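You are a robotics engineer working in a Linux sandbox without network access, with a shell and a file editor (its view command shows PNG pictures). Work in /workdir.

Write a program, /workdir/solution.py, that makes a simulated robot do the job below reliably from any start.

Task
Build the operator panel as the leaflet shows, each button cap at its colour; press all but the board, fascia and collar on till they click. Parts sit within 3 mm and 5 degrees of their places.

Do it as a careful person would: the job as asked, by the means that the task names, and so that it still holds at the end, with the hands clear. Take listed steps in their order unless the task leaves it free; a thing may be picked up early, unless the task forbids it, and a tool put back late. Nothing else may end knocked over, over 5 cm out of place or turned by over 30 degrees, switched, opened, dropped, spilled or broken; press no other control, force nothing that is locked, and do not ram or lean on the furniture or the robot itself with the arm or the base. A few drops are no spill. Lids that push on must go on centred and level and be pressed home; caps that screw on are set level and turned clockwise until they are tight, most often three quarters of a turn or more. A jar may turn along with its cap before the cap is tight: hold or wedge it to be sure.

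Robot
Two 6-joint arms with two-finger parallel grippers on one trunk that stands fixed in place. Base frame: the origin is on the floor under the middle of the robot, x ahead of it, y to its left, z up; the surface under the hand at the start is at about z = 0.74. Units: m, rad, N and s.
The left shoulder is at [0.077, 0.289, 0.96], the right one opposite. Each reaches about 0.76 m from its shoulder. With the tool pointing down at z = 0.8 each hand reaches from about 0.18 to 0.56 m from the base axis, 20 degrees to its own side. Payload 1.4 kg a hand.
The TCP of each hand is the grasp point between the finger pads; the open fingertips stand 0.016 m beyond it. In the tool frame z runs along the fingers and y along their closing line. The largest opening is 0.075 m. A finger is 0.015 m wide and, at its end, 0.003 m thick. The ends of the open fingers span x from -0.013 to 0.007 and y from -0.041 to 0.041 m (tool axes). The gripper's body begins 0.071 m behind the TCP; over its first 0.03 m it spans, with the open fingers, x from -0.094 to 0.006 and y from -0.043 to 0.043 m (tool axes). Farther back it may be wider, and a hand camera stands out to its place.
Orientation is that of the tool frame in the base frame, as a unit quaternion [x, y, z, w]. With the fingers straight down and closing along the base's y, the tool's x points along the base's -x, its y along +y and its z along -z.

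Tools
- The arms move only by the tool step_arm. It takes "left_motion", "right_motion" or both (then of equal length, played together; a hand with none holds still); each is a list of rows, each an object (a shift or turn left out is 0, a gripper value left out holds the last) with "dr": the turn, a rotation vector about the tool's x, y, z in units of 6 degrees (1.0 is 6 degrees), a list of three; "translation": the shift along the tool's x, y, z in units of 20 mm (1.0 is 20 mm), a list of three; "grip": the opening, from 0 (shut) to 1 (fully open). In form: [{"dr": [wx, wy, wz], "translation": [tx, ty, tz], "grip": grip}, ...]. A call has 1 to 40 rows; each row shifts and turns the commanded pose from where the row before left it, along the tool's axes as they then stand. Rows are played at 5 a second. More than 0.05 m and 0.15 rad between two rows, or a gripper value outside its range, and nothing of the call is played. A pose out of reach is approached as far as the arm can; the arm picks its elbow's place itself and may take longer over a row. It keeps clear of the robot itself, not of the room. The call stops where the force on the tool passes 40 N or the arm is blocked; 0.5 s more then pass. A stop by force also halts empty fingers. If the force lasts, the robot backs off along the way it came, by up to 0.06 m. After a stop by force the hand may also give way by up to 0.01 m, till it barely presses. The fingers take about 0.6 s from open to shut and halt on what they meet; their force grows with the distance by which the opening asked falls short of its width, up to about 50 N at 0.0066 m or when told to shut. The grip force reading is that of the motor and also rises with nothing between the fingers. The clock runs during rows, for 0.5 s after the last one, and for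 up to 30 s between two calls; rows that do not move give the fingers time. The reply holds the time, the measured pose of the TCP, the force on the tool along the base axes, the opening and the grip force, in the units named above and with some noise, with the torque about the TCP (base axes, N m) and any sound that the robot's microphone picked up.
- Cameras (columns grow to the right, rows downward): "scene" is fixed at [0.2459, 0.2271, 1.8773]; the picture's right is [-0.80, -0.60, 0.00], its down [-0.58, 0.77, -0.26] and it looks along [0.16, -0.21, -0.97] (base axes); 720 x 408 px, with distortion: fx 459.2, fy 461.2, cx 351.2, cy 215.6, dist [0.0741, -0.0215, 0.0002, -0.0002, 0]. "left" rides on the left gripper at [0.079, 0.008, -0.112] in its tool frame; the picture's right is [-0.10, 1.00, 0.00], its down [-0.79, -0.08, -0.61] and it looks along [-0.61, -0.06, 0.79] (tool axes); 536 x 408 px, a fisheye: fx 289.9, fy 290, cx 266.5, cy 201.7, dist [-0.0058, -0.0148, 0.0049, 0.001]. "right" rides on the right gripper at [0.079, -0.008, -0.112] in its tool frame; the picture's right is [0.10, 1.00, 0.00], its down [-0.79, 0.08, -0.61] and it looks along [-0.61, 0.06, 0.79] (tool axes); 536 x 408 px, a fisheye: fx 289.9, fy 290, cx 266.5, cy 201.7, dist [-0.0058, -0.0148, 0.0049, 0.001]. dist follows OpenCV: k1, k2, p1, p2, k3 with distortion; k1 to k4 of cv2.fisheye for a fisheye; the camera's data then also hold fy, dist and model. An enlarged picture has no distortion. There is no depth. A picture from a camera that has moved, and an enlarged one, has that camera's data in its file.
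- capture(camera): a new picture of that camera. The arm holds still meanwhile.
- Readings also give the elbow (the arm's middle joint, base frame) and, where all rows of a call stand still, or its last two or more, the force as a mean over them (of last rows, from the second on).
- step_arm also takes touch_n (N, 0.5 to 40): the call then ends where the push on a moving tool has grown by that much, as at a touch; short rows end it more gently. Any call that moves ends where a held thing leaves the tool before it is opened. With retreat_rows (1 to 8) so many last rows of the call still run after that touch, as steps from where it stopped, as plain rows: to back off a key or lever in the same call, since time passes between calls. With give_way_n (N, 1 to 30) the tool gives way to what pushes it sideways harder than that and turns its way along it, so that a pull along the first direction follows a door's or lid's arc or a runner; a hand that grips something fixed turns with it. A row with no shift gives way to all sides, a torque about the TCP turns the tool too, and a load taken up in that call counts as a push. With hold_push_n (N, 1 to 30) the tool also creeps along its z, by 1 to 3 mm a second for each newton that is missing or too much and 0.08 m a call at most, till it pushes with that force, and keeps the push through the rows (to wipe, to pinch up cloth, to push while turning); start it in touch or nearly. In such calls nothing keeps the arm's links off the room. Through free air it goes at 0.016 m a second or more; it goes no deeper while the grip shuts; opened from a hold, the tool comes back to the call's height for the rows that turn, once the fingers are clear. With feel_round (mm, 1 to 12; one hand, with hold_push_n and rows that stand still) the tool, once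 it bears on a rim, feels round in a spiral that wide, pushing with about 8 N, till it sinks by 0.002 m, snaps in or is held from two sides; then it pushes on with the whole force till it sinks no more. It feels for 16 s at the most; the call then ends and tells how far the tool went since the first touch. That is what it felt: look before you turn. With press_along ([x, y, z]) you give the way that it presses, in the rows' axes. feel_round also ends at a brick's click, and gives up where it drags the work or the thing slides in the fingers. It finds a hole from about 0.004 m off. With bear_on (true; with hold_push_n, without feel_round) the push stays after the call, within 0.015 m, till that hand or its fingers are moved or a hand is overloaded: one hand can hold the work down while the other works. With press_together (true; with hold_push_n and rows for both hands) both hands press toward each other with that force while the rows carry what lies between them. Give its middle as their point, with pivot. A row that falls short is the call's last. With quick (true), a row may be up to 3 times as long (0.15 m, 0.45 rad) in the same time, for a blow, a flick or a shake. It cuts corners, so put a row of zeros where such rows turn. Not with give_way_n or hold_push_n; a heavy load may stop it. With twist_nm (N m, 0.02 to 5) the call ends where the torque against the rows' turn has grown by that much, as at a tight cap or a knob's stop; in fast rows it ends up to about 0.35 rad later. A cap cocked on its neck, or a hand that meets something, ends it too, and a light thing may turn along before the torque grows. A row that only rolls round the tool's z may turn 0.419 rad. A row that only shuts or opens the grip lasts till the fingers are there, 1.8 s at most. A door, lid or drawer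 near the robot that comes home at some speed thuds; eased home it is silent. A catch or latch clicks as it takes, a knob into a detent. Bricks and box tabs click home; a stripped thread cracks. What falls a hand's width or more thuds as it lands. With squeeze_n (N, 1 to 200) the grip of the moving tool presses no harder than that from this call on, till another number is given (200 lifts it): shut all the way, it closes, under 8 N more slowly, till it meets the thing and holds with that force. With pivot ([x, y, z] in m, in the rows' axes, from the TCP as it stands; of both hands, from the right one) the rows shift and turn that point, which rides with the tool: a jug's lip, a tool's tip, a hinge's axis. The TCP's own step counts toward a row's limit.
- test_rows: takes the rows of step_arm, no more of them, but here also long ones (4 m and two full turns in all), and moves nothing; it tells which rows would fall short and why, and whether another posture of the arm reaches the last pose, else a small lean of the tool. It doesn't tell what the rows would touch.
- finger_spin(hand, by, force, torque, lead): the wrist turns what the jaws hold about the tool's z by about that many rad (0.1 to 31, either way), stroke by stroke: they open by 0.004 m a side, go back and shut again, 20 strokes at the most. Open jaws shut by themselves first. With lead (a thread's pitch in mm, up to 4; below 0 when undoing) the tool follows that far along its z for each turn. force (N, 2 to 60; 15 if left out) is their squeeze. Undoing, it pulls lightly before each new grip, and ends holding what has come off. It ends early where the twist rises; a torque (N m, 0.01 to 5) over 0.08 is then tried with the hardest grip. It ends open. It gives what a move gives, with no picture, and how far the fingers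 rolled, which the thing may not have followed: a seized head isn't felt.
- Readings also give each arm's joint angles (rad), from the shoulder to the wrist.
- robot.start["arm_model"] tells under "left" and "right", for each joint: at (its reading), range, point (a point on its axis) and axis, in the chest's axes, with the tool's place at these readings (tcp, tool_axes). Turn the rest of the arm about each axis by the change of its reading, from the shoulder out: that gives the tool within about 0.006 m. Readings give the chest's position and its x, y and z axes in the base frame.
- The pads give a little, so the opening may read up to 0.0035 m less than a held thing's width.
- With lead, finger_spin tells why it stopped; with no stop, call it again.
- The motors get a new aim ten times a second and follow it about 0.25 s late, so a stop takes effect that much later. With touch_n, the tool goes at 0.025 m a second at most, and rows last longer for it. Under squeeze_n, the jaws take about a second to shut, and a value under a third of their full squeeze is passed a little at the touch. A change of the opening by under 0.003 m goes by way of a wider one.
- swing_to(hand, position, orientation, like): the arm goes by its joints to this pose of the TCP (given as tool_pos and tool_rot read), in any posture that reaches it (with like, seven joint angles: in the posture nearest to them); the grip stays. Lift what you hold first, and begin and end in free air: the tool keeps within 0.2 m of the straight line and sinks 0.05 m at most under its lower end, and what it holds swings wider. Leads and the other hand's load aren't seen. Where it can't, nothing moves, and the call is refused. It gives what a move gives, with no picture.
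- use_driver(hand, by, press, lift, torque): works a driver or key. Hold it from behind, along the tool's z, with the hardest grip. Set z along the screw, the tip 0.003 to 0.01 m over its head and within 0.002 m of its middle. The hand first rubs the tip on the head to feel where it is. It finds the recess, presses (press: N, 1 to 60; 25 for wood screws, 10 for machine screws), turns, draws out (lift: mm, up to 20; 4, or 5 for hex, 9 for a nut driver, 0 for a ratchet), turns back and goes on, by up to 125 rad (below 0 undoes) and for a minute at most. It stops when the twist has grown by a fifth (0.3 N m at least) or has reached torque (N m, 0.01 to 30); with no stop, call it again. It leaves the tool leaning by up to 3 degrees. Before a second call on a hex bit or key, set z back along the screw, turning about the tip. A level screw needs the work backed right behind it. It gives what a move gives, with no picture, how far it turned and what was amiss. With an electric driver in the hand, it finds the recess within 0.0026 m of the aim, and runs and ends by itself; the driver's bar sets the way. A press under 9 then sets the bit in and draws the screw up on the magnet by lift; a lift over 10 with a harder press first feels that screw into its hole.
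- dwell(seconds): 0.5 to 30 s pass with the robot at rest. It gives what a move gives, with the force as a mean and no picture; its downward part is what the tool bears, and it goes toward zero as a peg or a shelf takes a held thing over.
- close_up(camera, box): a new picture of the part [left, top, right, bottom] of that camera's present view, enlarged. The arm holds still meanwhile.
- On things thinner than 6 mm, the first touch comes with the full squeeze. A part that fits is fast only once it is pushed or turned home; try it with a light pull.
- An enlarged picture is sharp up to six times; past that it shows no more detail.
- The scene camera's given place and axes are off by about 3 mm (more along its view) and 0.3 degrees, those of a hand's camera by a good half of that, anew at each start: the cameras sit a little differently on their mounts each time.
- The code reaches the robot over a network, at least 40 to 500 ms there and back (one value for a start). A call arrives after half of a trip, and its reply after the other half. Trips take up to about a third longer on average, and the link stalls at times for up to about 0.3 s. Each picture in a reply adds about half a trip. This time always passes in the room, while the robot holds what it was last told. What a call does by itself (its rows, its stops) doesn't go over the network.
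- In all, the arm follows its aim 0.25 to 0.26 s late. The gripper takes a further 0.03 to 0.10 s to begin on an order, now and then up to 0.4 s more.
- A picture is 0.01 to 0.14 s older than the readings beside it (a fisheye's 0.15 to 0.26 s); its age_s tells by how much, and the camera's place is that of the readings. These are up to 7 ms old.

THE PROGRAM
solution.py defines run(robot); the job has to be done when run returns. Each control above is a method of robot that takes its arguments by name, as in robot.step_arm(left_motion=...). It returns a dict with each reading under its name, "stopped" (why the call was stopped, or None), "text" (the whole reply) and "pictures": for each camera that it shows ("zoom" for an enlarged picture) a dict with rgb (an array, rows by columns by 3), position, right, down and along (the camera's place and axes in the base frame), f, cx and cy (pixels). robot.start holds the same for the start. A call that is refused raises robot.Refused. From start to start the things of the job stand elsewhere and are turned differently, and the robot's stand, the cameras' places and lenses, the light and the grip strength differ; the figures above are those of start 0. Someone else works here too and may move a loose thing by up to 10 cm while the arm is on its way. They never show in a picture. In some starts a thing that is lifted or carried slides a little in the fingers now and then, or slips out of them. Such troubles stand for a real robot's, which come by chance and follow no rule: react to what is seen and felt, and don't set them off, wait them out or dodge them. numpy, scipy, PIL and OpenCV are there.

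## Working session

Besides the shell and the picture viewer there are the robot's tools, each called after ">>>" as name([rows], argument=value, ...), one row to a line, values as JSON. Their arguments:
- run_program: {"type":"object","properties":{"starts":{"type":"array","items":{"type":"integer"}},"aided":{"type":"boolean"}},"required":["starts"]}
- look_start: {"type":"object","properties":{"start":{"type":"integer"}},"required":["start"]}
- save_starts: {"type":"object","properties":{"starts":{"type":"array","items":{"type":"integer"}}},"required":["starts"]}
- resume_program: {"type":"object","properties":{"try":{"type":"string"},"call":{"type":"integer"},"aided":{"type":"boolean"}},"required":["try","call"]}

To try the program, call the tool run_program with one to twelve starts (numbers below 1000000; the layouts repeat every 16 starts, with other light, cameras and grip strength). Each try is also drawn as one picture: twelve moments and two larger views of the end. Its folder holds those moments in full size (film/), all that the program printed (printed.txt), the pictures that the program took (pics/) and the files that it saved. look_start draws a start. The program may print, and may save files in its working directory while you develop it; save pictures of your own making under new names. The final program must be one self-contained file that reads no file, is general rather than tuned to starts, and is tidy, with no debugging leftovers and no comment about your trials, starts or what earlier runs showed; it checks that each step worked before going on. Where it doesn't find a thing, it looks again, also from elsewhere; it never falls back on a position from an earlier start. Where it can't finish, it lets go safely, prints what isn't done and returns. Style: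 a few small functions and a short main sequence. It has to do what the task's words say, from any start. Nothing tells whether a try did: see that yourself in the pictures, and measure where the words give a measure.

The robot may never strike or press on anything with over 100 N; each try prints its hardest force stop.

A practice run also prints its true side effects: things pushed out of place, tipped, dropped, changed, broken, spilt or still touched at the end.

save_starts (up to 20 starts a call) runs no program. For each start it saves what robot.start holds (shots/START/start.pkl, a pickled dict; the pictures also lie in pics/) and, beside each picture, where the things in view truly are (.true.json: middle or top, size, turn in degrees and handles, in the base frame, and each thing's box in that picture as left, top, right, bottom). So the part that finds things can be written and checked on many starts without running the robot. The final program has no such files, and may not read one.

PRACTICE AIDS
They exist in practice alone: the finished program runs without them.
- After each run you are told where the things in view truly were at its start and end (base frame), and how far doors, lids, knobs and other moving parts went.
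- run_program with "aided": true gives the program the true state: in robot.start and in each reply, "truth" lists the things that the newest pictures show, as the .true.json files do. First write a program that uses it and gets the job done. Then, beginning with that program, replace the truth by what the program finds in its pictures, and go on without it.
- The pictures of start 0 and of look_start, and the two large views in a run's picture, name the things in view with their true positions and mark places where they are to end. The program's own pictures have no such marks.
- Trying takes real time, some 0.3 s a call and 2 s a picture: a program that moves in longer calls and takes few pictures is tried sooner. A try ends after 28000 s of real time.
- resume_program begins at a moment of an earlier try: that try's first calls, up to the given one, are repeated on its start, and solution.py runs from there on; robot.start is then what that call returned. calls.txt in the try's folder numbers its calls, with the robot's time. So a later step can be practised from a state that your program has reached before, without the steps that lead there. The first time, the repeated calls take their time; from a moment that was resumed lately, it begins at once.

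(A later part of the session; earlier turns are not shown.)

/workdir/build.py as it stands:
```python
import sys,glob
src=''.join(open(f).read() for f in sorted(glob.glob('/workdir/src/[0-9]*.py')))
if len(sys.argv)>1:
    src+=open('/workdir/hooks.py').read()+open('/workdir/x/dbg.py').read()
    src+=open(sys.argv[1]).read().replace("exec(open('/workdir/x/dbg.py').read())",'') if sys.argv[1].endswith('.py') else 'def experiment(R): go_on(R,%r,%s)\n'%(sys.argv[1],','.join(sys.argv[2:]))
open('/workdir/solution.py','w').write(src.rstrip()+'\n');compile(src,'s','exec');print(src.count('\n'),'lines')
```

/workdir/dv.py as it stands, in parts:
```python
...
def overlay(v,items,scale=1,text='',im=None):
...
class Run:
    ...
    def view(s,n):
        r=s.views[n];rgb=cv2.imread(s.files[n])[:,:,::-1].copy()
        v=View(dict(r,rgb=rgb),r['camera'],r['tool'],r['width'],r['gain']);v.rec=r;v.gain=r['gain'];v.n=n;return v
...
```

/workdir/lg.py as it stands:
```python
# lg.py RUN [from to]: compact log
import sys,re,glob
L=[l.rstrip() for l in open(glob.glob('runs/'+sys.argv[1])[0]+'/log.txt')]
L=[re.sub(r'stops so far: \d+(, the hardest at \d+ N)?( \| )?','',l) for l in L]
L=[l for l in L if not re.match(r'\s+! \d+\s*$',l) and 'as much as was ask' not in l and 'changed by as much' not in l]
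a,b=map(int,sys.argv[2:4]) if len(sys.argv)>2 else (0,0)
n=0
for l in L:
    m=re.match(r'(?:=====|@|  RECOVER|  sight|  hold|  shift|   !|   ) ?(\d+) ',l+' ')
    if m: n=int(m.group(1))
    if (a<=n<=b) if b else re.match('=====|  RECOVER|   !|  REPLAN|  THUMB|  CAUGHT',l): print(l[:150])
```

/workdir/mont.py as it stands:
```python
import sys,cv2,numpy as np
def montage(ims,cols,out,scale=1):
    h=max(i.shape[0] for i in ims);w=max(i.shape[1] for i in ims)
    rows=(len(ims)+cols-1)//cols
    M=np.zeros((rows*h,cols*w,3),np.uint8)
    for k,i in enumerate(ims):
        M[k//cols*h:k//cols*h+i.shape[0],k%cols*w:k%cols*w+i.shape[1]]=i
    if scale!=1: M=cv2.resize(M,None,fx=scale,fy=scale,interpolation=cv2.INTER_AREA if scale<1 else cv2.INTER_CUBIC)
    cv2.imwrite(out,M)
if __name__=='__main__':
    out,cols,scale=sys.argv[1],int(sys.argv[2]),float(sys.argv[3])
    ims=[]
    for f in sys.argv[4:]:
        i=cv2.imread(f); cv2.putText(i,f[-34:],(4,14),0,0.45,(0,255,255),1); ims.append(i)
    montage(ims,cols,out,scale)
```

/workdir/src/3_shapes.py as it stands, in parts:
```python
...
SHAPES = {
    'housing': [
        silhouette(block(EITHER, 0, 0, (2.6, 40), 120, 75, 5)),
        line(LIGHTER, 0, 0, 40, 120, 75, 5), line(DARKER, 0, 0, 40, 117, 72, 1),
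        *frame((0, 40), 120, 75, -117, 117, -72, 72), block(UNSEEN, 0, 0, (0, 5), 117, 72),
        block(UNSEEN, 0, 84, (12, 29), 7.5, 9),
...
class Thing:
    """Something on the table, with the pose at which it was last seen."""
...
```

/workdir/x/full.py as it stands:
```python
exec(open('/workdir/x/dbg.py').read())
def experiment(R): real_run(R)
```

```bash
cd /workdir && python lg.py 036_start102 300 640 | grep "=====\|shift\|CAUGHT" | cut -c1-90; python - <<'E'
from dv import *
ims=[]
for name,ns in(('036_start102',(551,589)),('036_start97',(385,391,392))):
    r=Run(name)
    for n in ns:
        if n not in r.views: continue
        v=r.view(n);F=[f for f in r.fits if f['n']==n];print(name,n,[(f['kind'],round(f['q'],2),(f['T']-f['T0'])[:3,3].round(1)) for f in F])
        f=F[-1] if '97' in name else [f for f in F if f['kind'] is None][0]
        ims.append(overlay(v,[(f['pieces'] or SHAPES[f['kind']],f['T'],[Thing(*o) for o in f['others']])],text=str(n)))
montage(ims,3,'v/a.png',.95)
E
```

```text
  shift 303 q0.69 joint 0.73 0.4 0.7 1.1 refine 0.0 0.1 0.1
===== 310 relay l p20 w22 [401. 207.] -> [571.  23.] FINAL
  shift 328 q0.84 joint 0.77 -2.7 -0.0 0.3 refine 0.4 -0.1 0.1
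===== 336 relay l p30 w22 [479.   1.] -> [566. -69.] FINAL
  shift 354 q0.83 joint 0.87 0.1 -0.4 1.1 refine 0.1 -0.0 0.1
===== 364 fascia r p40 w70 [ 658. -340.] -> [ 656. -300.] aside
===== 392 fascia r p50 w70 [ 656. -300.] -> [586. -26.] FINAL
  shift 411 q0.83 joint 0.85 -0.6 -0.0 1.1 refine -0.1 0.0 -0.1
  shift 425 q1.00 joint 0.67 0.1 -0.4 0.3 refine -1.2 0.2 -0.1
===== 425 rivet l p10 w14 [541. 124.] -> [526.  83.] FINAL
  shift 443 q0.85 joint 0.55 -1.6 1.9 -0.1 refine 0.0 0.1 0.0
===== 453 rivet l p30 w14 [596. 179.] -> [650.  82.] FINAL
  shift 471 q0.90 joint 0.72 0.1 0.3 2.4 refine -0.0 0.0 0.0
===== 479 rivet l p30 w14 [462. 201.] -> [ 520. -131.] FINAL
  shift 497 q0.64 joint 0.75 -0.4 -1.9 1.4 refine -0.0 0.2 0.0
===== 506 rivet r p35 w14 [434.  45.] -> [ 646. -135.] FINAL
  shift 524 q0.94 joint 0.59 -0.3 1.8 -0.4 refine 0.0 0.0 -0.0
===== 532 window l p50 w48 [465. 143.] -> [607. -13.] FINAL
  shift 551 q0.84 joint 0.77 3.9 0.0 1.8 refine -0.1 0.0 0.1
===== 571 yellow cap r p15 w18 [ 474. -432.] -> [541. -66.] FINAL
===== 607 yellow cap r p15 w18 [ 584. -180.] -> [535. -64.] FINAL
  shift 625 q0.96 joint 0.75 1.3 -2.2 1.3 refine 0.4 -1.2 -0.0
===== 634 blue cap r p25 w18 [ 531. -381.] -> [538.  19.] FINAL
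036_start102 551 [('window', np.float64(0.86), array([-0.1,  0.8, -1. ])), (None, np.float64(0.77), array([-0.4,  0.4, -0.3])), ('fascia', np.float64(0.84), array([-0.2,  0. ,  0.1]))]
036_start102 589 [('cap', np.float64(0.98), array([-0.2, -0. , -0.3])), (None, np.float64(0.48), array([ 0.2,  0.2, -0.6])), ('board', np.float64(0.44), array([-1.5, -0.2, -0.1]))]
036_start97 385 [('window', np.float64(0.92), array([ 0.3,  0. , -0.5]))]
036_start97 391 [('window', np.float64(0.55), array([-0.3,  0.1,  0.4]))]
036_start97 392 [('window', np.float64(0.59), array([-3.1, -1.2,  2.6]))]
```

View /workdir/v/a.png

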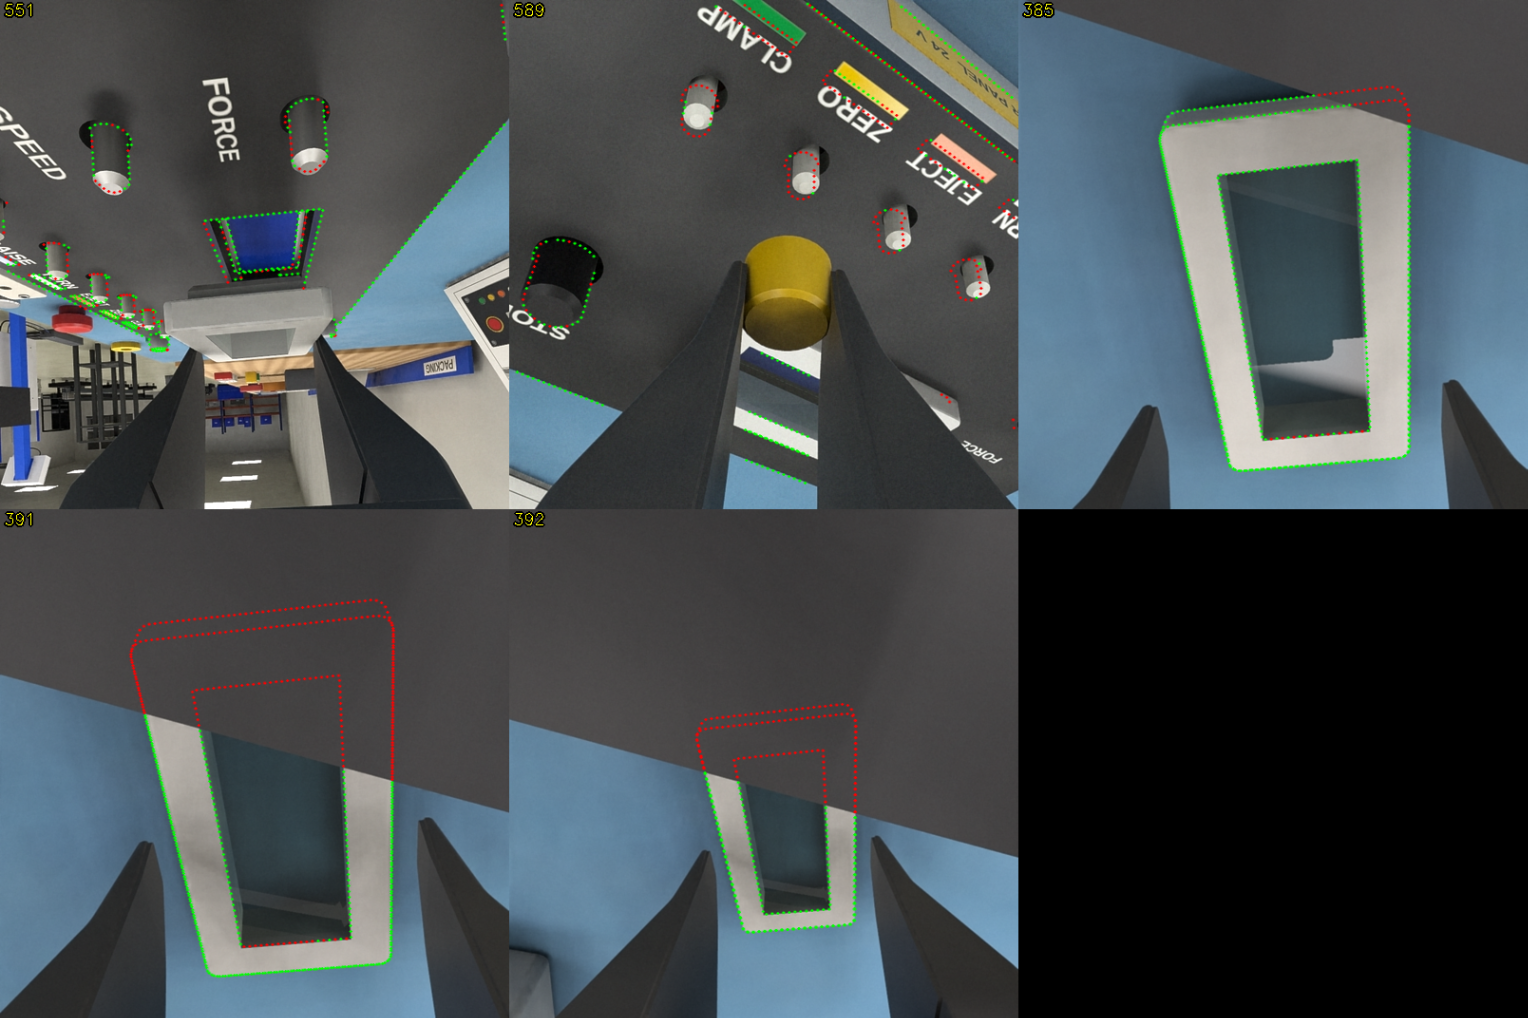

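```bash
cd /workdir && python build.py x/full.py
```

```text
2050 lines
```

>>> run_program(starts=[112,117,122,123,124,126,127,115])

```text
start 112: the program ran to its end; ended at 1767 s after 1089 calls; force stops 0; side effects: none; picture: runs/037_start112/film.png
truly, at the start (base frame, m): green circuit board middle [0.572, 0.305, 0.767], turned -86.0 degrees; black fascia middle [0.682, -0.297, 0.747], turned -10.0 degrees; yellow collar middle [0.337, -0.311, 0.744], turned -74.0 degrees; orange relay middle [0.636, 0.043, 0.749], turned 2.0 degrees; orange relay middle [0.401, -0.071, 0.749], turned -82.0 degrees; blue screen middle [0.34, 0.269, 0.747], turned -92.0 degrees; grey push rivet middle [0.343, 0.184, 0.753], turned 140.0 degrees; grey push rivet middle [0.642, -0.003, 0.753], turned -161.0 degrees; grey push rivet middle [0.651, -0.111, 0.753], turned 70.0 degrees; grey push rivet middle [0.654, -0.054, 0.753], turned -81.0 degrees; white glass window middle [0.49, 0.48, 0.747], turned 129.0 degrees; green button cap middle [0.365, -0.219, 0.748], turned 29.0 degrees; blue button cap middle [0.435, -0.343, 0.748], turned 114.0 degrees; white button cap middle [0.349, -0.099, 0.748], turned -49.0 degrees; orange button cap middle [0.395, -0.131, 0.748], turned -43.0 degrees; yellow button cap middle [0.516, -0.372, 0.748], turned -79.0 degrees
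truly, at the end (base frame, m): green circuit board middle [0.516, 0.05, 0.779], turned -90.0 degrees; black fascia middle [0.515, 0.049, 0.781], turned -90.0 degrees; yellow collar middle [0.533, -0.025, 0.792], turned -37.0 degrees; orange relay middle [0.497, 0.098, 0.768], turned -90.0 degrees; orange relay middle [0.496, 0.006, 0.768], turned -90.0 degrees; blue screen middle [0.538, 0.062, 0.77], turned -90.0 degrees; grey push rivet middle [0.578, 0.158, 0.786], turned 149.0 degrees; grey push rivet middle [0.452, 0.158, 0.786], turned -130.0 degrees; grey push rivet middle [0.452, -0.058, 0.786], turned -135.0 degrees; grey push rivet middle [0.578, -0.058, 0.786], turned -74.0 degrees; white glass window middle [0.537, 0.061, 0.79], turned 90.0 degrees; green button cap middle [0.469, -0.02, 0.797], turned 43.0 degrees; blue button cap middle [0.469, 0.092, 0.797], turned -176.0 degrees; white button cap middle [0.469, 0.064, 0.797], turned -28.0 degrees; orange button cap middle [0.469, 0.036, 0.797], turned -13.0 degrees; yellow button cap middle [0.469, 0.008, 0.797], turned -29.0 degrees
the rivet is not where it was; looking again
the rivet has slipped out of the fingers; looking again
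the rivet did not go into its place; looking again
The panel is built.
calls 1089 real 3923 wait 3815

start 117: the program ran to its end; ended at 1650 s after 946 calls; force stops 0; side effects: none; picture: runs/037_start117/film.png
truly, at the start (base frame, m): green circuit board middle [0.637, 0.398, 0.767], turned 44.0 degrees; black fascia middle [0.647, -0.313, 0.747], turned 11.0 degrees; yellow collar middle [0.338, -0.382, 0.744], turned -8.0 degrees; orange relay middle [0.658, 0.135, 0.749], turned -15.0 degrees; orange relay middle [0.313, 0.108, 0.749], turned -95.0 degrees; blue screen middle [0.364, 0.371, 0.747], turned 119.0 degrees; grey push rivet middle [0.569, 0.196, 0.753], turned -159.0 degrees; grey push rivet middle [0.531, 0.248, 0.753], turned -180.0 degrees; grey push rivet middle [0.565, -0.142, 0.753], turned -55.0 degrees; grey push rivet middle [0.4, -0.056, 0.753], turned 162.0 degrees; white glass window middle [0.414, 0.239, 0.747], turned -81.0 degrees; green button cap middle [0.325, -0.293, 0.748], turned 142.0 degrees; blue button cap middle [0.486, -0.307, 0.748], turned 46.0 degrees; white button cap middle [0.343, -0.084, 0.748], turned -41.0 degrees; orange button cap middle [0.446, -0.175, 0.748], turned 52.0 degrees; yellow button cap middle [0.433, -0.304, 0.748], turned -142.0 degrees
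truly, at the end (base frame, m): green circuit board middle [0.516, 0.049, 0.779], turned -90.0 degrees; black fascia middle [0.516, 0.049, 0.781], turned -90.0 degrees; yellow collar middle [0.534, -0.025, 0.792], turned 34.0 degrees; orange relay middle [0.497, 0.005, 0.768], turned -90.0 degrees; orange relay middle [0.497, 0.097, 0.768], turned -90.0 degrees; blue screen middle [0.538, 0.061, 0.77], turned 90.0 degrees; grey push rivet middle [0.578, 0.157, 0.786], turned -165.0 degrees; grey push rivet middle [0.452, 0.157, 0.786], turned 168.0 degrees; grey push rivet middle [0.578, -0.059, 0.786], turned -60.0 degrees; grey push rivet middle [0.452, -0.059, 0.786], turned 156.0 degrees; white glass window middle [0.538, 0.061, 0.79], turned -90.0 degrees; green button cap middle [0.469, -0.021, 0.797], turned 168.0 degrees; blue button cap middle [0.469, 0.091, 0.797], turned 113.0 degrees; white button cap middle [0.469, 0.063, 0.797], turned -20.0 degrees; orange button cap middle [0.469, 0.035, 0.797], turned 102.0 degrees; yellow button cap middle [0.469, 0.007, 0.797], turned -91.0 degrees
the fascia is not where it was; looking again
no mushroom can be brought to its place; looking again
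no mushroom can be brought to its place; looking again
no mushroom can be brought to its place; looking again
no mushroom can be brought to its place; looking again
The panel is built.
calls 946 real 3040 wait 2913

start 122: the program ran to its end; ended at 1543 s after 846 calls; force stops 0; side effects: none; picture: runs/037_start122/film.png
truly, at the start (base frame, m): green circuit board middle [0.686, 0.407, 0.767], turned -103.0 degrees; black fascia middle [0.566, -0.165, 0.747], turned -81.0 degrees; yellow collar middle [0.338, -0.337, 0.744], turned -48.0 degrees; orange relay middle [0.502, 0.546, 0.749], turned -162.0 degrees; orange relay middle [0.36, 0.175, 0.749], turned 104.0 degrees; blue screen middle [0.436, 0.429, 0.747], turned 65.0 degrees; grey push rivet middle [0.563, -0.005, 0.753], turned 100.0 degrees; grey push rivet middle [0.597, 0.088, 0.753], turned -67.0 degrees; grey push rivet middle [0.319, 0.283, 0.753], turned 4.0 degrees; grey push rivet middle [0.278, 0.292, 0.753], turned 113.0 degrees; white glass window middle [0.304, 0.462, 0.747], turned -104.0 degrees; green button cap middle [0.317, -0.128, 0.748], turned -96.0 degrees; blue button cap middle [0.419, -0.288, 0.748], turned -92.0 degrees; white button cap middle [0.384, -0.012, 0.748], turned -20.0 degrees; orange button cap middle [0.326, 0.018, 0.748], turned -17.0 degrees; yellow button cap middle [0.413, -0.106, 0.748], turned -130.0 degrees
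truly, at the end (base frame, m): green circuit board middle [0.465, 0.151, 0.779], turned -90.0 degrees; black fascia middle [0.465, 0.15, 0.781], turned -90.0 degrees; yellow collar middle [0.483, 0.075, 0.792], turned -4.0 degrees; orange relay middle [0.446, 0.107, 0.768], turned 89.0 degrees; orange relay middle [0.446, 0.198, 0.768], turned 91.0 degrees; blue screen middle [0.487, 0.163, 0.77], turned -90.0 degrees; grey push rivet middle [0.402, 0.042, 0.786], turned 121.0 degrees; grey push rivet middle [0.528, 0.042, 0.786], turned -74.0 degrees; grey push rivet middle [0.403, 0.258, 0.786], turned 7.0 degrees; grey push rivet middle [0.529, 0.258, 0.786], turned 107.0 degrees; white glass window middle [0.487, 0.162, 0.79], turned 90.0 degrees; green button cap middle [0.418, 0.221, 0.797], turned -45.0 degrees; blue button cap middle [0.418, 0.193, 0.797], turned -32.0 degrees; white button cap middle [0.418, 0.165, 0.797], turned -40.0 degrees; orange button cap middle [0.418, 0.137, 0.797], turned 6.0 degrees; yellow button cap middle [0.418, 0.109, 0.797], turned -101.0 degrees
The panel is built.
calls 846 real 3302 wait 3189

start 123: the program ran to its end; ended at 1103 s after 713 calls; force stops 0; side effects: none; picture: runs/037_start123/film.png
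truly, at the start (base frame, m): green circuit board middle [0.559, 0.249, 0.767], turned -93.0 degrees; black fascia middle [0.572, -0.422, 0.747], turned -77.0 degrees; yellow collar middle [0.338, -0.465, 0.744], turned 6.0 degrees; orange relay middle [0.396, 0.059, 0.749], turned 41.0 degrees; orange relay middle [0.362, 0.162, 0.749], turned 180.0 degrees; blue screen middle [0.303, 0.204, 0.747], turned -96.0 degrees; grey push rivet middle [0.437, 0.201, 0.753], turned 102.0 degrees; grey push rivet middle [0.353, 0.118, 0.753], turned 27.0 degrees; grey push rivet middle [0.42, -0.22, 0.753], turned -32.0 degrees; grey push rivet middle [0.396, 0.238, 0.753], turned -95.0 degrees; white glass window middle [0.38, 0.361, 0.747], turned 75.0 degrees; green button cap middle [0.527, -0.238, 0.748], turned 169.0 degrees; blue button cap middle [0.403, -0.315, 0.748], turned 70.0 degrees; white button cap middle [0.386, -0.132, 0.748], turned 106.0 degrees; orange button cap middle [0.432, -0.271, 0.748], turned -171.0 degrees; yellow button cap middle [0.361, -0.338, 0.748], turned -107.0 degrees
truly, at the end (base frame, m): green circuit board middle [0.516, 0.0, 0.779], turned -90.0 degrees; black fascia middle [0.515, 0.0, 0.781], turned -90.0 degrees; yellow collar middle [0.534, -0.075, 0.792], turned 74.0 degrees; orange relay middle [0.497, -0.044, 0.767], turned 90.0 degrees; orange relay middle [0.497, 0.048, 0.768], turned 91.0 degrees; blue screen middle [0.538, 0.012, 0.77], turned -90.0 degrees; grey push rivet middle [0.452, 0.108, 0.786], turned 94.0 degrees; grey push rivet middle [0.452, -0.108, 0.786], turned -5.0 degrees; grey push rivet middle [0.578, -0.108, 0.786], turned -29.0 degrees; grey push rivet middle [0.578, 0.108, 0.786], turned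 -101.0 degrees; white glass window middle [0.537, 0.012, 0.79], turned -90.0 degrees; green button cap middle [0.469, -0.07, 0.797], turned -132.0 degrees; blue button cap middle [0.469, 0.042, 0.797], turned 118.0 degrees; white button cap middle [0.469, 0.014, 0.797], turned 127.0 degrees; orange button cap middle [0.469, -0.014, 0.797], turned -113.0 degrees; yellow button cap middle [0.469, -0.042, 0.797], turned -71.0 degrees
The panel is built.
calls 713 real 2356 wait 2270

start 124: the program ran to its end; ended at 1255 s after 794 calls; force stops 1, the hardest at 40 N; side effects: none; picture: runs/037_start124/film.png
truly, at the start (base frame, m): green circuit board middle [0.497, 0.564, 0.767], turned -93.0 degrees; black fascia middle [0.559, -0.163, 0.747], turned -117.0 degrees; yellow collar middle [0.284, -0.112, 0.744], turned 99.0 degrees; orange relay middle [0.594, 0.268, 0.749], turned -96.0 degrees; orange relay middle [0.261, 0.136, 0.749], turned 76.0 degrees; blue screen middle [0.539, 0.352, 0.747], turned 22.0 degrees; grey push rivet middle [0.351, 0.436, 0.753], turned -124.0 degrees; grey push rivet middle [0.344, -0.153, 0.753], turned 141.0 degrees; grey push rivet middle [0.267, 0.294, 0.753], turned -157.0 degrees; grey push rivet middle [0.361, 0.157, 0.753], turned 123.0 degrees; white glass window middle [0.377, 0.354, 0.747], turned 7.0 degrees; green button cap middle [0.389, -0.167, 0.748], turned -139.0 degrees; blue button cap middle [0.535, -0.345, 0.748], turned 54.0 degrees; white button cap middle [0.296, 0.014, 0.748], turned -60.0 degrees; orange button cap middle [0.306, -0.183, 0.748], turned -112.0 degrees; yellow button cap middle [0.37, -0.285, 0.748], turned 47.0 degrees
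truly, at the end (base frame, m): green circuit board middle [0.465, 0.15, 0.779], turned -90.0 degrees; black fascia middle [0.465, 0.149, 0.781], turned -90.0 degrees; yellow collar middle [0.483, 0.075, 0.792], turned 141.0 degrees; orange relay middle [0.446, 0.106, 0.768], turned -90.0 degrees; orange relay middle [0.446, 0.198, 0.768], turned 90.0 degrees; blue screen middle [0.487, 0.162, 0.77], turned -90.0 degrees; grey push rivet middle [0.402, 0.258, 0.786], turned -174.0 degrees; grey push rivet middle [0.402, 0.042, 0.786], turned 151.0 degrees; grey push rivet middle [0.528, 0.258, 0.786], turned -160.0 degrees; grey push rivet middle [0.528, 0.042, 0.786], turned 117.0 degrees; white glass window middle [0.487, 0.161, 0.79], turned -90.0 degrees; green button cap middle [0.418, 0.08, 0.797], turned -112.0 degrees; blue button cap middle [0.418, 0.192, 0.797], turned 119.0 degrees; white button cap middle [0.418, 0.164, 0.797], turned -40.0 degrees; orange button cap middle [0.418, 0.136, 0.797], turned -104.0 degrees; yellow button cap middle [0.418, 0.108, 0.797], turned 106.0 degrees
the board is not where it was; looking again
The panel is built.
calls 794 real 2705 wait 2597

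start 126: the program ran to its end; ended at 1291 s after 753 calls; force stops 0; side effects: none; picture: runs/037_start126/film.png
truly, at the start (base frame, m): green circuit board middle [0.524, 0.503, 0.767], turned -94.0 degrees; black fascia middle [0.608, -0.093, 0.747], turned -64.0 degrees; yellow collar middle [0.306, -0.194, 0.744], turned -23.0 degrees; orange relay middle [0.339, 0.501, 0.749], turned -97.0 degrees; orange relay middle [0.298, 0.479, 0.749], turned -72.0 degrees; blue screen middle [0.364, 0.568, 0.747], turned -152.0 degrees; grey push rivet middle [0.362, 0.104, 0.753], turned 27.0 degrees; grey push rivet middle [0.601, 0.118, 0.753], turned 49.0 degrees; grey push rivet middle [0.541, 0.365, 0.753], turned 97.0 degrees; grey push rivet middle [0.27, 0.146, 0.753], turned -160.0 degrees; white glass window middle [0.371, 0.392, 0.747], turned 67.0 degrees; green button cap middle [0.398, -0.13, 0.748], turned -116.0 degrees; blue button cap middle [0.287, -0.101, 0.748], turned -142.0 degrees; white button cap middle [0.418, 0.044, 0.748], turned 144.0 degrees; orange button cap middle [0.329, -0.025, 0.748], turned -69.0 degrees; yellow button cap middle [0.286, -0.051, 0.748], turned -46.0 degrees
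truly, at the end (base frame, m): green circuit board middle [0.465, 0.201, 0.779], turned -90.0 degrees; black fascia middle [0.465, 0.2, 0.781], turned -90.0 degrees; yellow collar middle [0.483, 0.125, 0.792], turned 5.0 degrees; orange relay middle [0.446, 0.249, 0.768], turned -90.0 degrees; orange relay middle [0.446, 0.157, 0.768], turned -89.0 degrees; blue screen middle [0.487, 0.213, 0.77], turned 90.0 degrees; grey push rivet middle [0.402, 0.308, 0.786], turned 51.0 degrees; grey push rivet middle [0.528, 0.308, 0.786], turned 54.0 degrees; grey push rivet middle [0.528, 0.092, 0.786], turned 61.0 degrees; grey push rivet middle [0.402, 0.092, 0.786], turned -148.0 degrees; white glass window middle [0.487, 0.212, 0.79], turned -90.0 degrees; green button cap middle [0.418, 0.131, 0.797], turned -101.0 degrees; blue button cap middle [0.418, 0.243, 0.797], turned -138.0 degrees; white button cap middle [0.418, 0.215, 0.797], turned 165.0 degrees; orange button cap middle [0.418, 0.187, 0.797], turned -76.0 degrees; yellow button cap middle [0.418, 0.159, 0.797], turned -22.0 degrees
the relay is not where it was; looking again
The panel is built.
calls 753 real 2681 wait 2578

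start 127: the program ran to its end; ended at 1202 s after 761 calls; force stops 0; side effects: none; picture: runs/037_start127/film.png
truly, at the start (base frame, m): green circuit board middle [0.626, 0.365, 0.767], turned -90.0 degrees; black fascia middle [0.602, -0.244, 0.747], turned -10.0 degrees; yellow collar middle [0.385, -0.026, 0.744], turned -68.0 degrees; orange relay middle [0.503, 0.476, 0.749], turned 72.0 degrees; orange relay middle [0.316, 0.081, 0.749], turned 1.0 degrees; blue screen middle [0.348, 0.278, 0.747], turned -89.0 degrees; grey push rivet middle [0.409, 0.159, 0.753], turned -95.0 degrees; grey push rivet middle [0.366, 0.357, 0.753], turned 37.0 degrees; grey push rivet middle [0.389, 0.202, 0.753], turned -79.0 degrees; grey push rivet middle [0.313, -0.033, 0.753], turned 20.0 degrees; white glass window middle [0.471, 0.317, 0.747], turned -10.0 degrees; green button cap middle [0.443, -0.196, 0.748], turned -62.0 degrees; blue button cap middle [0.35, -0.309, 0.748], turned -60.0 degrees; white button cap middle [0.542, -0.068, 0.748], turned -55.0 degrees; orange button cap middle [0.361, -0.171, 0.748], turned -76.0 degrees; yellow button cap middle [0.414, -0.324, 0.748], turned 87.0 degrees
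truly, at the end (base frame, m): green circuit board middle [0.515, 0.1, 0.779], turned -90.0 degrees; black fascia middle [0.515, 0.099, 0.781], turned -90.0 degrees; yellow collar middle [0.533, 0.025, 0.792], turned -53.0 degrees; orange relay middle [0.496, 0.056, 0.768], turned 90.0 degrees; orange relay middle [0.496, 0.148, 0.768], turned 90.0 degrees; blue screen middle [0.537, 0.112, 0.77], turned -90.0 degrees; grey push rivet middle [0.452, 0.208, 0.786], turned -89.0 degrees; grey push rivet middle [0.578, 0.208, 0.786], turned 14.0 degrees; grey push rivet middle [0.578, -0.008, 0.786], turned -110.0 degrees; grey push rivet middle [0.452, -0.008, 0.786], turned 14.0 degrees; white glass window middle [0.537, 0.111, 0.79], turned -90.0 degrees; green button cap middle [0.468, 0.17, 0.797], turned 3.0 degrees; blue button cap middle [0.468, 0.142, 0.797], turned -5.0 degrees; white button cap middle [0.468, 0.114, 0.797], turned -18.0 degrees; orange button cap middle [0.468, 0.086, 0.797], turned -53.0 degrees; yellow button cap middle [0.468, 0.058, 0.797], turned 156.0 degrees
The panel is built.
calls 761 real 2541 wait 2435

start 115: the program ran to its end; ended at 1304 s after 781 calls; force stops 0; side effects: none; picture: runs/037_start115/film.png
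truly, at the start (base frame, m): green circuit board middle [0.627, 0.417, 0.767], turned -159.0 degrees; black fascia middle [0.519, -0.226, 0.747], turned 82.0 degrees; yellow collar middle [0.275, -0.304, 0.744], turned 46.0 degrees; orange relay middle [0.604, 0.084, 0.749], turned 26.0 degrees; orange relay middle [0.281, 0.169, 0.749], turned -78.0 degrees; blue screen middle [0.459, 0.303, 0.747], turned -29.0 degrees; grey push rivet middle [0.406, 0.2, 0.753], turned 101.0 degrees; grey push rivet middle [0.281, 0.254, 0.753], turned -63.0 degrees; grey push rivet middle [0.267, 0.063, 0.753], turned -21.0 degrees; grey push rivet middle [0.628, 0.137, 0.753], turned -120.0 degrees; white glass window middle [0.434, 0.516, 0.747], turned 118.0 degrees; green button cap middle [0.369, -0.298, 0.748], turned -85.0 degrees; blue button cap middle [0.271, -0.414, 0.748], turned 60.0 degrees; white button cap middle [0.388, -0.155, 0.748], turned 11.0 degrees; orange button cap middle [0.328, -0.232, 0.748], turned 24.0 degrees; yellow button cap middle [0.41, -0.403, 0.748], turned 48.0 degrees
truly, at the end (base frame, m): green circuit board middle [0.465, 0.049, 0.779], turned -90.0 degrees; black fascia middle [0.465, 0.05, 0.781], turned -90.0 degrees; yellow collar middle [0.483, -0.026, 0.792], turned 32.0 degrees; orange relay middle [0.446, 0.005, 0.767], turned 90.0 degrees; orange relay middle [0.446, 0.097, 0.767], turned -90.0 degrees; blue screen middle [0.487, 0.061, 0.77], turned -90.0 degrees; grey push rivet middle [0.402, -0.058, 0.786], turned 86.0 degrees; grey push rivet middle [0.528, 0.158, 0.786], turned -58.0 degrees; grey push rivet middle [0.402, 0.158, 0.786], turned 5.0 degrees; grey push rivet middle [0.528, -0.058, 0.786], turned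 -148.0 degrees; white glass window middle [0.487, 0.062, 0.79], turned -90.0 degrees; green button cap middle [0.418, -0.021, 0.797], turned -38.0 degrees; blue button cap middle [0.418, 0.091, 0.797], turned 178.0 degrees; white button cap middle [0.418, 0.063, 0.797], turned 27.0 degrees; orange button cap middle [0.418, 0.035, 0.797], turned 53.0 degrees; yellow button cap middle [0.418, 0.007, 0.797], turned 128.0 degrees
the board is not where it was; looking again
the right arm was stopped in row 8 (right hand): the held thing left the tool; the commanded pose is now the measured one; looking again
The panel is built.
calls 781 real 2727 wait 2611
```

```bash
cd /workdir && cp -r src old/src_ctx9b && for s in 112 117 124 115 126; do echo "-- $s"; python lg.py 037_start$s | grep -B2 -A1 "RECOVER\|   !" | cut -c1-150; done; grep -c CAUGHT runs/037*/log.txt; grep -c THUMB runs/037*/log.txt
```

```text
-- 112
===== 333 rivet l p20 w14 [345. 179.] -> [581. 157.] FINAL
===== 360 rivet r p35 w14 [ 660. -112.] -> [455. 156.] FINAL
  RECOVER 365 the rivet is not where it was
===== 369 rivet r p45 w14 [ 559. -170.] -> [346. 239.] aside tipped 1 -> p45 tilt 90
--
  CAUGHT 458
  CAUGHT 468
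  RECOVER 471 the rivet has slipped out of the fingers
===== 480 rivet l p-15 w14 [334. 300.] -> [453. 228.] aside tipped 1 -> p-15 tilt 90
--
  CAUGHT 727
  CAUGHT 740
  RECOVER 742 the rivet did not go into its place
===== 758 rivet l p20 w14 [416.  60.] -> [454. 153.] FINAL
-- 117
===== 392 window l p10 w48 [414. 248.] -> [560. 324.] aside
===== 419 fascia r p45 w35 [ 625. -313.] -> [392. 324.] aside
  RECOVER 424 the fascia is not where it was
===== 428 fascia r p45 w35 [ 622. -314.] -> [392. 324.] aside
--
===== 835 knob l p45 w22 [ 362. -244.] -> [542. 138.] FINAL
===== 865 collar r p25 w44 [ 312. -364.] -> [522. -19.] FINAL
  RECOVER 897 no mushroom can be brought to its place
  RECOVER 900 no mushroom can be brought to its place
  RECOVER 903 no mushroom can be brought to its place AFRESH
  RECOVER 915 no mushroom can be brought to its place
===== 918 mushroom r p45 w36 [634. -37.] -> [521. -22.] FINAL
-- 124
  CAUGHT 732
  CAUGHT 744
  RECOVER 748 the board is not where it was
===== 765 mushroom l p15 w36 [512. -36.] -> [505.  57.] FINAL
-- 115
===== 138 board l p5 w34 [621. 415.] -> [474.  41.] FINAL
  RECOVER 142 the board is not where it was
===== 146 board l p5 w34 [627. 330.] -> [474.  41.] FINAL
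--
===== 248 relay l p30 w22 [611.  83.] -> [457.  -4.] FINAL
===== 276 fascia r p10 w35 [ 540. -231.] -> [ 560. -180.] aside
   ! 292 stopped in row 8 (right hand): the held thing left the tool; the commanded pose is now the measured one
  RECOVER 292 the right arm was stopped in row 8 (right hand): the held thing left the tool; the commanded pose is now the measured one
===== 303 fascia r p15 w70 [ 527. -235.] -> [ 536. -228.] aside
-- 126
  CAUGHT 266
===== 280 relay l p10 w22 [342. 483.] -> [453. 231.] FINAL
  RECOVER 284 the relay is not where it was
===== 288 relay l p10 w22 [435. 477.] -> [453. 231.] FINAL
runs/037_start112/log.txt:21
runs/037_start115/log.txt:2
runs/037_start117/log.txt:5
runs/037_start122/log.txt:10
runs/037_start123/log.txt:1
runs/037_start124/log.txt:5
runs/037_start126/log.txt:5
runs/037_start127/log.txt:0
runs/037_start112/log.txt:0
runs/037_start115/log.txt:0
runs/037_start117/log.txt:0
runs/037_start122/log.txt:0
runs/037_start123/log.txt:0
runs/037_start124/log.txt:0
runs/037_start126/log.txt:0
runs/037_start127/log.txt:0
```

```bash
cd /workdir && python lg.py 037_start112 360 790 | grep -v "lower x\|sight" | cut -c1-110
```

```text
@360
===== 360 rivet r p35 w14 [ 660. -112.] -> [455. 156.] FINAL
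  RECOVER 365 the rivet is not where it was
===== 369 rivet r p45 w14 [ 559. -170.] -> [346. 239.] aside tipped 1 -> p45 tilt 90
  picked w12.2 -0.2 -0.7 -0.1
  hold 387 q0.74 -0.3 -0.2 -0.0 -0.1 11.5 -0.0
  CAUGHT 390
  hold 396 q0.78 -0.1 -0.1 0.1 0.0 1.0 0.1
  CAUGHT 400
  hold 406 q0.74 -0.1 0.1 0.2 -0.1 0.0 -0.0
  CAUGHT 409
  hold 415 q0.76 -0.0 -0.0 0.2 0.0 -0.3 -0.0
  CAUGHT 419
  hold 425 q0.69 -0.2 0.0 0.2 -0.1 0.1 -0.0
  CAUGHT 428
  hold 434 q0.82 -0.1 0.0 0.2 -0.0 -0.2 -0.0
  CAUGHT 438
  hold 444 q0.74 -0.1 0.0 0.2 -0.0 -0.1 -0.0
  CAUGHT 448
  hold 454 q0.78 -0.1 0.1 0.3 -0.0 -0.2 -0.0
  CAUGHT 458
  hold 464 q0.69 -0.1 0.0 0.3 0.0 0.2 0.0
  CAUGHT 468
  RECOVER 471 the rivet has slipped out of the fingers
===== 480 rivet l p-15 w14 [334. 300.] -> [453. 228.] aside tipped 1 -> p-15 tilt 90
  picked w12.5 0.4 0.1 0.2
  hold 497 q0.99 -0.6 -0.1 -0.3 0.0 -0.0 -0.0
===== 504 rivet l p50 w14 [453. 228.] -> [369.  23.] aside tipped 1 -> p-40 tilt 0
  picked w12.2 -2.2 0.2 -0.4
  hold 522 q0.92 -0.1 -0.0 -0.6 -0.1 0.6 -0.1
  shift 522 q1.00 joint 1.00 -1.3 0.4 -0.3 refine -0.0 0.0 -0.0
    529 press x1 4.0 : 3.1 0.9 13.0 1.2 -1.9 -0.8 Fz 5.0
  CAUGHT 531
  hold 536 q0.92 0.1 0.0 -0.3 -0.0 -0.0 -0.0
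  shift 536 q1.00 joint 1.00 0.1 0.2 0.1 refine 0.0 0.0 0.0
===== 548 rivet r p10 w14 [368.  23.] -> [458. -63.] FINAL
  picked w12.5 0.7 0.6 0.4
  hold 566 q0.86 -0.4 0.1 -0.0 -0.4 0.6 0.1
  shift 566 q0.83 joint 0.63 -0.5 1.6 0.1 refine 0.1 0.0 -0.0
    571 press x1 6.0 : -0.1 0.6 -0.8 -0.0 -0.1 -0.3 Fz 3.0 SNAP
@573
===== 573 rivet r p40 w14 [661. -55.] -> [584. -60.] FINAL
  picked w12.2 0.7 1.0 0.0
  hold 592 q0.87 -0.5 0.1 -0.2 -0.1 0.3 0.0
  shift 592 q0.93 joint 0.71 -1.2 1.2 -1.1 refine 0.0 0.0 -0.0
    598 press x1 6.0 : 0.7 -0.4 0.3 -0.0 -0.2 -0.3 Fz 3.2 SNAP
@600
===== 600 rivet r p40 w14 [648.  -4.] -> [452. 155.] FINAL
  picked w12.5 8.3 1.2 1.0
  hold 617 q1.00 -1.2 0.0 -0.5 -0.0 0.3 -0.0
  shift 617 q0.76 joint 0.75 1.2 -0.4 -0.2 refine 0.1 -0.3 -0.0
    623 press x1 6.0 : 1.6 1.1 3.5 0.2 -0.5 -0.1 Fz 1.1
    624 press x1 11.0 : 1.5 1.1 3.2 0.1 0.0 -0.1 Fz 2.4
    625 press x1 16.0 : 1.7 1.0 2.7 0.3 -0.2 -0.0 Fz 1.9
  CAUGHT 625
  hold 629 q0.95 0.2 0.1 -0.3 -0.0 -0.2 0.0
  shift 629 q0.74 joint 0.71 -0.0 -1.1 -0.4 refine 0.1 -1.0 -0.1
    635 press x1 6.0 : 0.5 2.1 3.3 0.5 -0.3 -0.0 Fz 1.1
    636 press x1 11.0 : 0.9 2.2 3.7 0.7 -0.7 -0.1 Fz 1.3
    637 press x1 16.0 : 1.5 0.7 3.0 0.5 -0.4 -0.2 Fz 3.4
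  CAUGHT 637
  hold 642 q0.95 0.1 -0.0 -0.2 0.0 -0.0 -0.0
  shift 642 q0.76 joint 0.74 0.4 -1.2 -0.3 refine 0.1 -1.1 -0.1
    649 press x1 6.0 : 0.9 1.3 3.4 0.3 -0.3 0.1 Fz 1.3
    650 press x1 11.0 : -0.2 2.4 3.3 0.7 -0.8 0.1 Fz 1.1
    651 press x1 16.0 : 0.8 1.4 2.9 0.3 -0.3 0.3 Fz 3.4
  CAUGHT 651
  hold 656 q0.95 0.2 -0.0 -0.2 -0.0 -0.1 0.0
  shift 656 q0.75 joint 0.69 -0.0 -1.4 -0.6 refine 0.1 -1.2 -0.1
    663 press x1 6.0 : 0.7 1.4 4.0 0.7 -0.4 -0.0 Fz 0.8
    664 press x1 11.0 : -0.5 1.9 3.8 0.4 -0.4 0.1 Fz -0.3
    665 press x1 16.0 : 0.9 1.0 3.9 0.3 -0.4 -0.0 Fz 2.0
  CAUGHT 665
  hold 670 q0.92 0.0 -0.0 -0.0 -0.1 -0.0 0.0
  shift 670 q0.74 joint 0.74 0.1 -1.4 -0.5 refine 0.1 -1.2 -0.1
    676 press x1 6.0 : -0.1 1.2 4.0 0.4 -0.4 0.2 Fz 0.1
    677 press x1 11.0 : 0.1 1.9 3.8 0.8 -0.9 -0.0 Fz 1.5
    678 press x1 16.0 : -0.1 2.2 3.8 0.9 -0.6 0.3 Fz 1.7
  CAUGHT 678
  hold 683 q0.89 0.1 0.0 -0.1 0.0 -0.1 -0.0
  shift 683 q0.76 joint 0.69 -0.2 -1.0 -0.5 refine 0.1 -1.2 -0.1
    688 press x1 6.0 : 0.8 1.6 4.0 0.7 -0.7 0.1 Fz 2.9
    689 press x1 11.0 : 0.2 1.9 3.6 0.5 -0.3 0.0 Fz 1.9
    690 press x1 16.0 : 1.2 1.7 3.5 0.3 -0.4 -0.3 Fz 5.8
  CAUGHT 690
  hold 695 q0.84 0.1 -0.0 -0.0 0.0 0.1 -0.0
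  shift 695 q0.76 joint 0.69 0.4 -1.4 -0.3 refine 0.1 -1.2 -0.1
    701 press x1 6.0 : 0.0 1.0 3.6 0.6 -0.3 0.2 Fz 1.8
    702 press x1 11.0 : 0.7 1.2 3.5 0.9 -0.6 0.0 Fz 1.9
    703 press x1 16.0 : 1.7 1.1 3.7 0.6 -0.4 0.0 Fz 5.5
  CAUGHT 703
  hold 708 q0.82 0.0 -0.1 -0.0 -0.0 0.0 0.0
  shift 708 q0.74 joint 0.68 0.6 -1.9 -0.6 refine 0.1 -1.2 -0.1
    713 press x1 6.0 : 0.7 1.7 4.3 0.8 -0.4 0.3 Fz 1.8
    714 press x1 11.0 : 0.7 2.0 3.7 0.9 -0.7 -0.1 Fz 3.0
    715 press x1 16.0 : 0.6 2.0 4.2 1.0 -0.9 -0.2 Fz 2.1
  CAUGHT 715
  hold 719 q0.82 0.0 0.0 -0.0 -0.0 0.2 -0.0
  shift 719 q0.72 joint 0.72 -0.3 -0.6 -0.5 refine 0.1 -1.2 -0.1
    725 press x1 6.0 : 0.1 1.2 3.9 0.6 -0.2 0.0 Fz 0.0
    726 press x1 11.0 : 0.9 1.0 3.5 0.6 -0.4 0.0 Fz 2.3
    727 press x1 16.0 : -0.7 2.5 3.8 0.7 -0.6 0.1 Fz 2.7
  CAUGHT 727
  hold 732 q0.88 -0.1 -0.0 0.1 -0.0 0.2 0.0
  shift 732 q0.76 joint 0.69 0.6 -1.5 -0.6 refine 0.1 -1.2 -0.1
    738 press x1 6.0 : 0.5 1.3 4.7 0.9 -0.6 0.3 Fz 3.1
    739 press x1 11.0 : 0.6 1.1 3.9 0.7 -0.7 -0.2 Fz 1.6
    740 press x1 16.0 : 0.2 -0.2 3.5 0.8 -0.6 0.1 Fz 0.8
  CAUGHT 740
  RECOVER 742 the rivet did not go into its place
  hold 746 q0.97 -0.0 -0.0 0.0 -0.0 0.0 0.0
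===== 758 rivet l p20 w14 [416.  60.] -> [454. 153.] FINAL
  picked w12.5 1.0 0.6 0.1
  hold 777 q0.76 0.3 -0.0 0.1 0.1 0.1 -0.0
  shift 777 q0.90 joint 0.64 0.3 1.7 -0.2 refine 0.0 -0.7 -0.1
    782 press x1 6.0 : 0.5 1.0 -0.5 0.0 -0.2 0.1 Fz 1.7 SNAP
@784
===== 784 window l p25 w48 [487. 478.] -> [541.  61.] FINAL
```

```bash
cd /workdir && python lg.py 037_start124 690 800 | cut -c1-130; grep -n "stopped\|40 N" runs/037_start124/log.txt | head -5 | cut -c1-250; python lg.py 037_start115 276 345 | cut -c1-130
```

```text
  hold 691 q0.68 0.1 0.0 0.3 0.1 0.1 -0.0
  shift 691 q0.00 joint 0.82 0.9 0.3 0.3 refine 0.0 0.0 0.0
    694 lower x2  : -0.9 0.4 17.4 0.3 0.0 0.2 Fz 0.2
    702 lower x8  : 0.4 0.1 -0.8 -0.0 -0.1 0.1 Fz 6.3
  shift 707 q0.90 joint 0.70 -0.7 -0.2 1.5 refine -0.4 -0.0 0.0
  inspect 707 q0.98 0.5 0.0 -0.2 -0.2 -0.1 -0.0
@707
===== 707 mushroom r p20 w36 [ 339. -379.] -> [505.  56.] FINAL
  sight 711 q0.95 st0.77 -0.4 2.3 1.8 0.0
    715 lower x4  : 0.8 0.8 1.4 Fz 0.4
  sight 717 q0.89 st0.70 0.1 -0.0 -0.1 -0.0
    720 lower x3  : -0.2 0.5 0.1 Fz 0.7
  picked w34.1 -0.2 -0.0 0.1
  hold 725 q0.95 -0.3 0.1 0.2 0.1 0.7 -0.0
  shift 725 q0.83 joint 0.64 1.9 5.3 1.3 refine -0.2 0.4 -0.0
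    728 lower x2  : -1.8 -0.6 8.1 -0.1 -0.1 -0.0 Fz -0.1
    731 lower x3  : 1.9 2.3 7.6 0.4 -0.4 0.0 Fz 0.6
    732 press x1 4.0 : 3.2 2.9 8.4 0.4 -0.5 0.2 Fz 4.1
  CAUGHT 732
  hold 736 q0.94 -0.1 0.0 0.1 0.1 0.0 -0.0
  shift 736 q0.93 joint 0.66 1.6 1.6 1.8 refine 0.0 0.5 0.0
    740 lower x3  : 0.5 -1.4 9.4 0.0 -0.0 -0.0 Fz -0.1
    743 lower x3  : 1.4 1.2 8.0 0.3 -0.4 -0.2 Fz 3.9
    744 press x1 4.0 : 1.4 1.9 7.4 0.2 -0.3 -0.3 Fz 3.7
  CAUGHT 744
  hold 748 q0.86 -0.0 -0.1 0.1 -0.1 -0.4 0.0
  RECOVER 748 the board is not where it was
  hold 752 q0.95 -0.1 0.0 0.2 0.0 0.4 -0.0
    755 lower x2  : 0.9 1.1 2.6 -0.2 -0.3 0.0 Fz -0.4
    759 lower x4  : 1.6 0.9 -1.1 0.2 -0.3 -0.0 Fz 4.9
===== 765 mushroom l p15 w36 [512. -36.] -> [505.  57.] FINAL
  sight 768 q0.95 st0.79 1.2 -2.8 0.7 0.0
    772 lower x4  : 0.4 -0.2 0.8 Fz 0.2
  sight 774 q0.95 st0.75 0.6 0.2 -0.0 0.0
    778 lower x4  : 0.8 -0.2 0.7 Fz 0.6
  picked w34.6 -0.9 -0.3 -0.2
  hold 783 q0.84 0.3 0.1 0.4 0.1 0.6 -0.0
  shift 783 q0.95 joint 0.69 0.2 0.4 1.4 refine 0.0 0.1 0.0
    787 lower x3  : 1.4 0.2 12.1 -0.0 -0.2 0.2 Fz -1.3
    790 lower x3  : -0.4 0.2 5.3 0.2 0.1 -0.1 Fz 2.0
    791 press x1 15.0 : -0.4 -0.0 -1.2 0.4 0.0 0.1 Fz 0.4 SNAP
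@793
@276
===== 276 fascia r p10 w35 [ 540. -231.] -> [ 560. -180.] aside
  sight 280 q0.92 st0.79 1.5 1.7 -1.0 0.1
    284 lower x4  : -1.4 -0.2 -1.3 Fz 0.9
  sight 286 q0.93 st0.72 -0.2 0.1 0.1 -0.0
    289 lower x3  : -0.5 -0.8 -0.7 Fz 0.3
  picked w34.7 0.4 0.6 -0.0
   ! 292 stopped in row 8 (right hand): the held thing left the tool; the commanded pose is now the measured one
  RECOVER 292 the right arm was stopped in row 8 (right hand): the held thing left the tool; the commanded pose is now the measure
===== 303 fascia r p15 w70 [ 527. -235.] -> [ 536. -228.] aside
  sight 306 q0.83 st0.68 0.8 0.7 -1.7 -0.2
    310 lower x4  : 0.1 -0.6 0.8 Fz -0.6
  sight 312 q0.82 st0.61 1.3 0.7 0.2 0.2
    315 lower x3  : -0.0 0.5 -0.0 Fz 0.9
  picked w69.3 0.3 0.2 -0.0
  hold 320 q0.85 0.3 -0.0 0.3 0.2 0.4 0.1
    325 lower x4  : -0.6 -0.3 -1.0 -0.1 -0.0 0.1 Fz -1.0
    330 lower x5  : -0.3 1.3 -1.8 0.3 -0.1 -0.0 Fz 1.2
===== 332 fascia r p35 w35 [ 536. -228.] -> [473.  41.] FINAL
  sight 335 q0.89 st0.58 3.3 0.6 -0.6 -0.1
    340 lower x5  : -0.5 -0.4 -0.2 Fz -0.7
  sight 342 q0.84 st0.47 -0.0 0.5 0.0 -0.0
    345 lower x3  : -1.7 -0.4 -1.3 Fz 1.6
  picked w34.2 1.7 0.2 0.3
```

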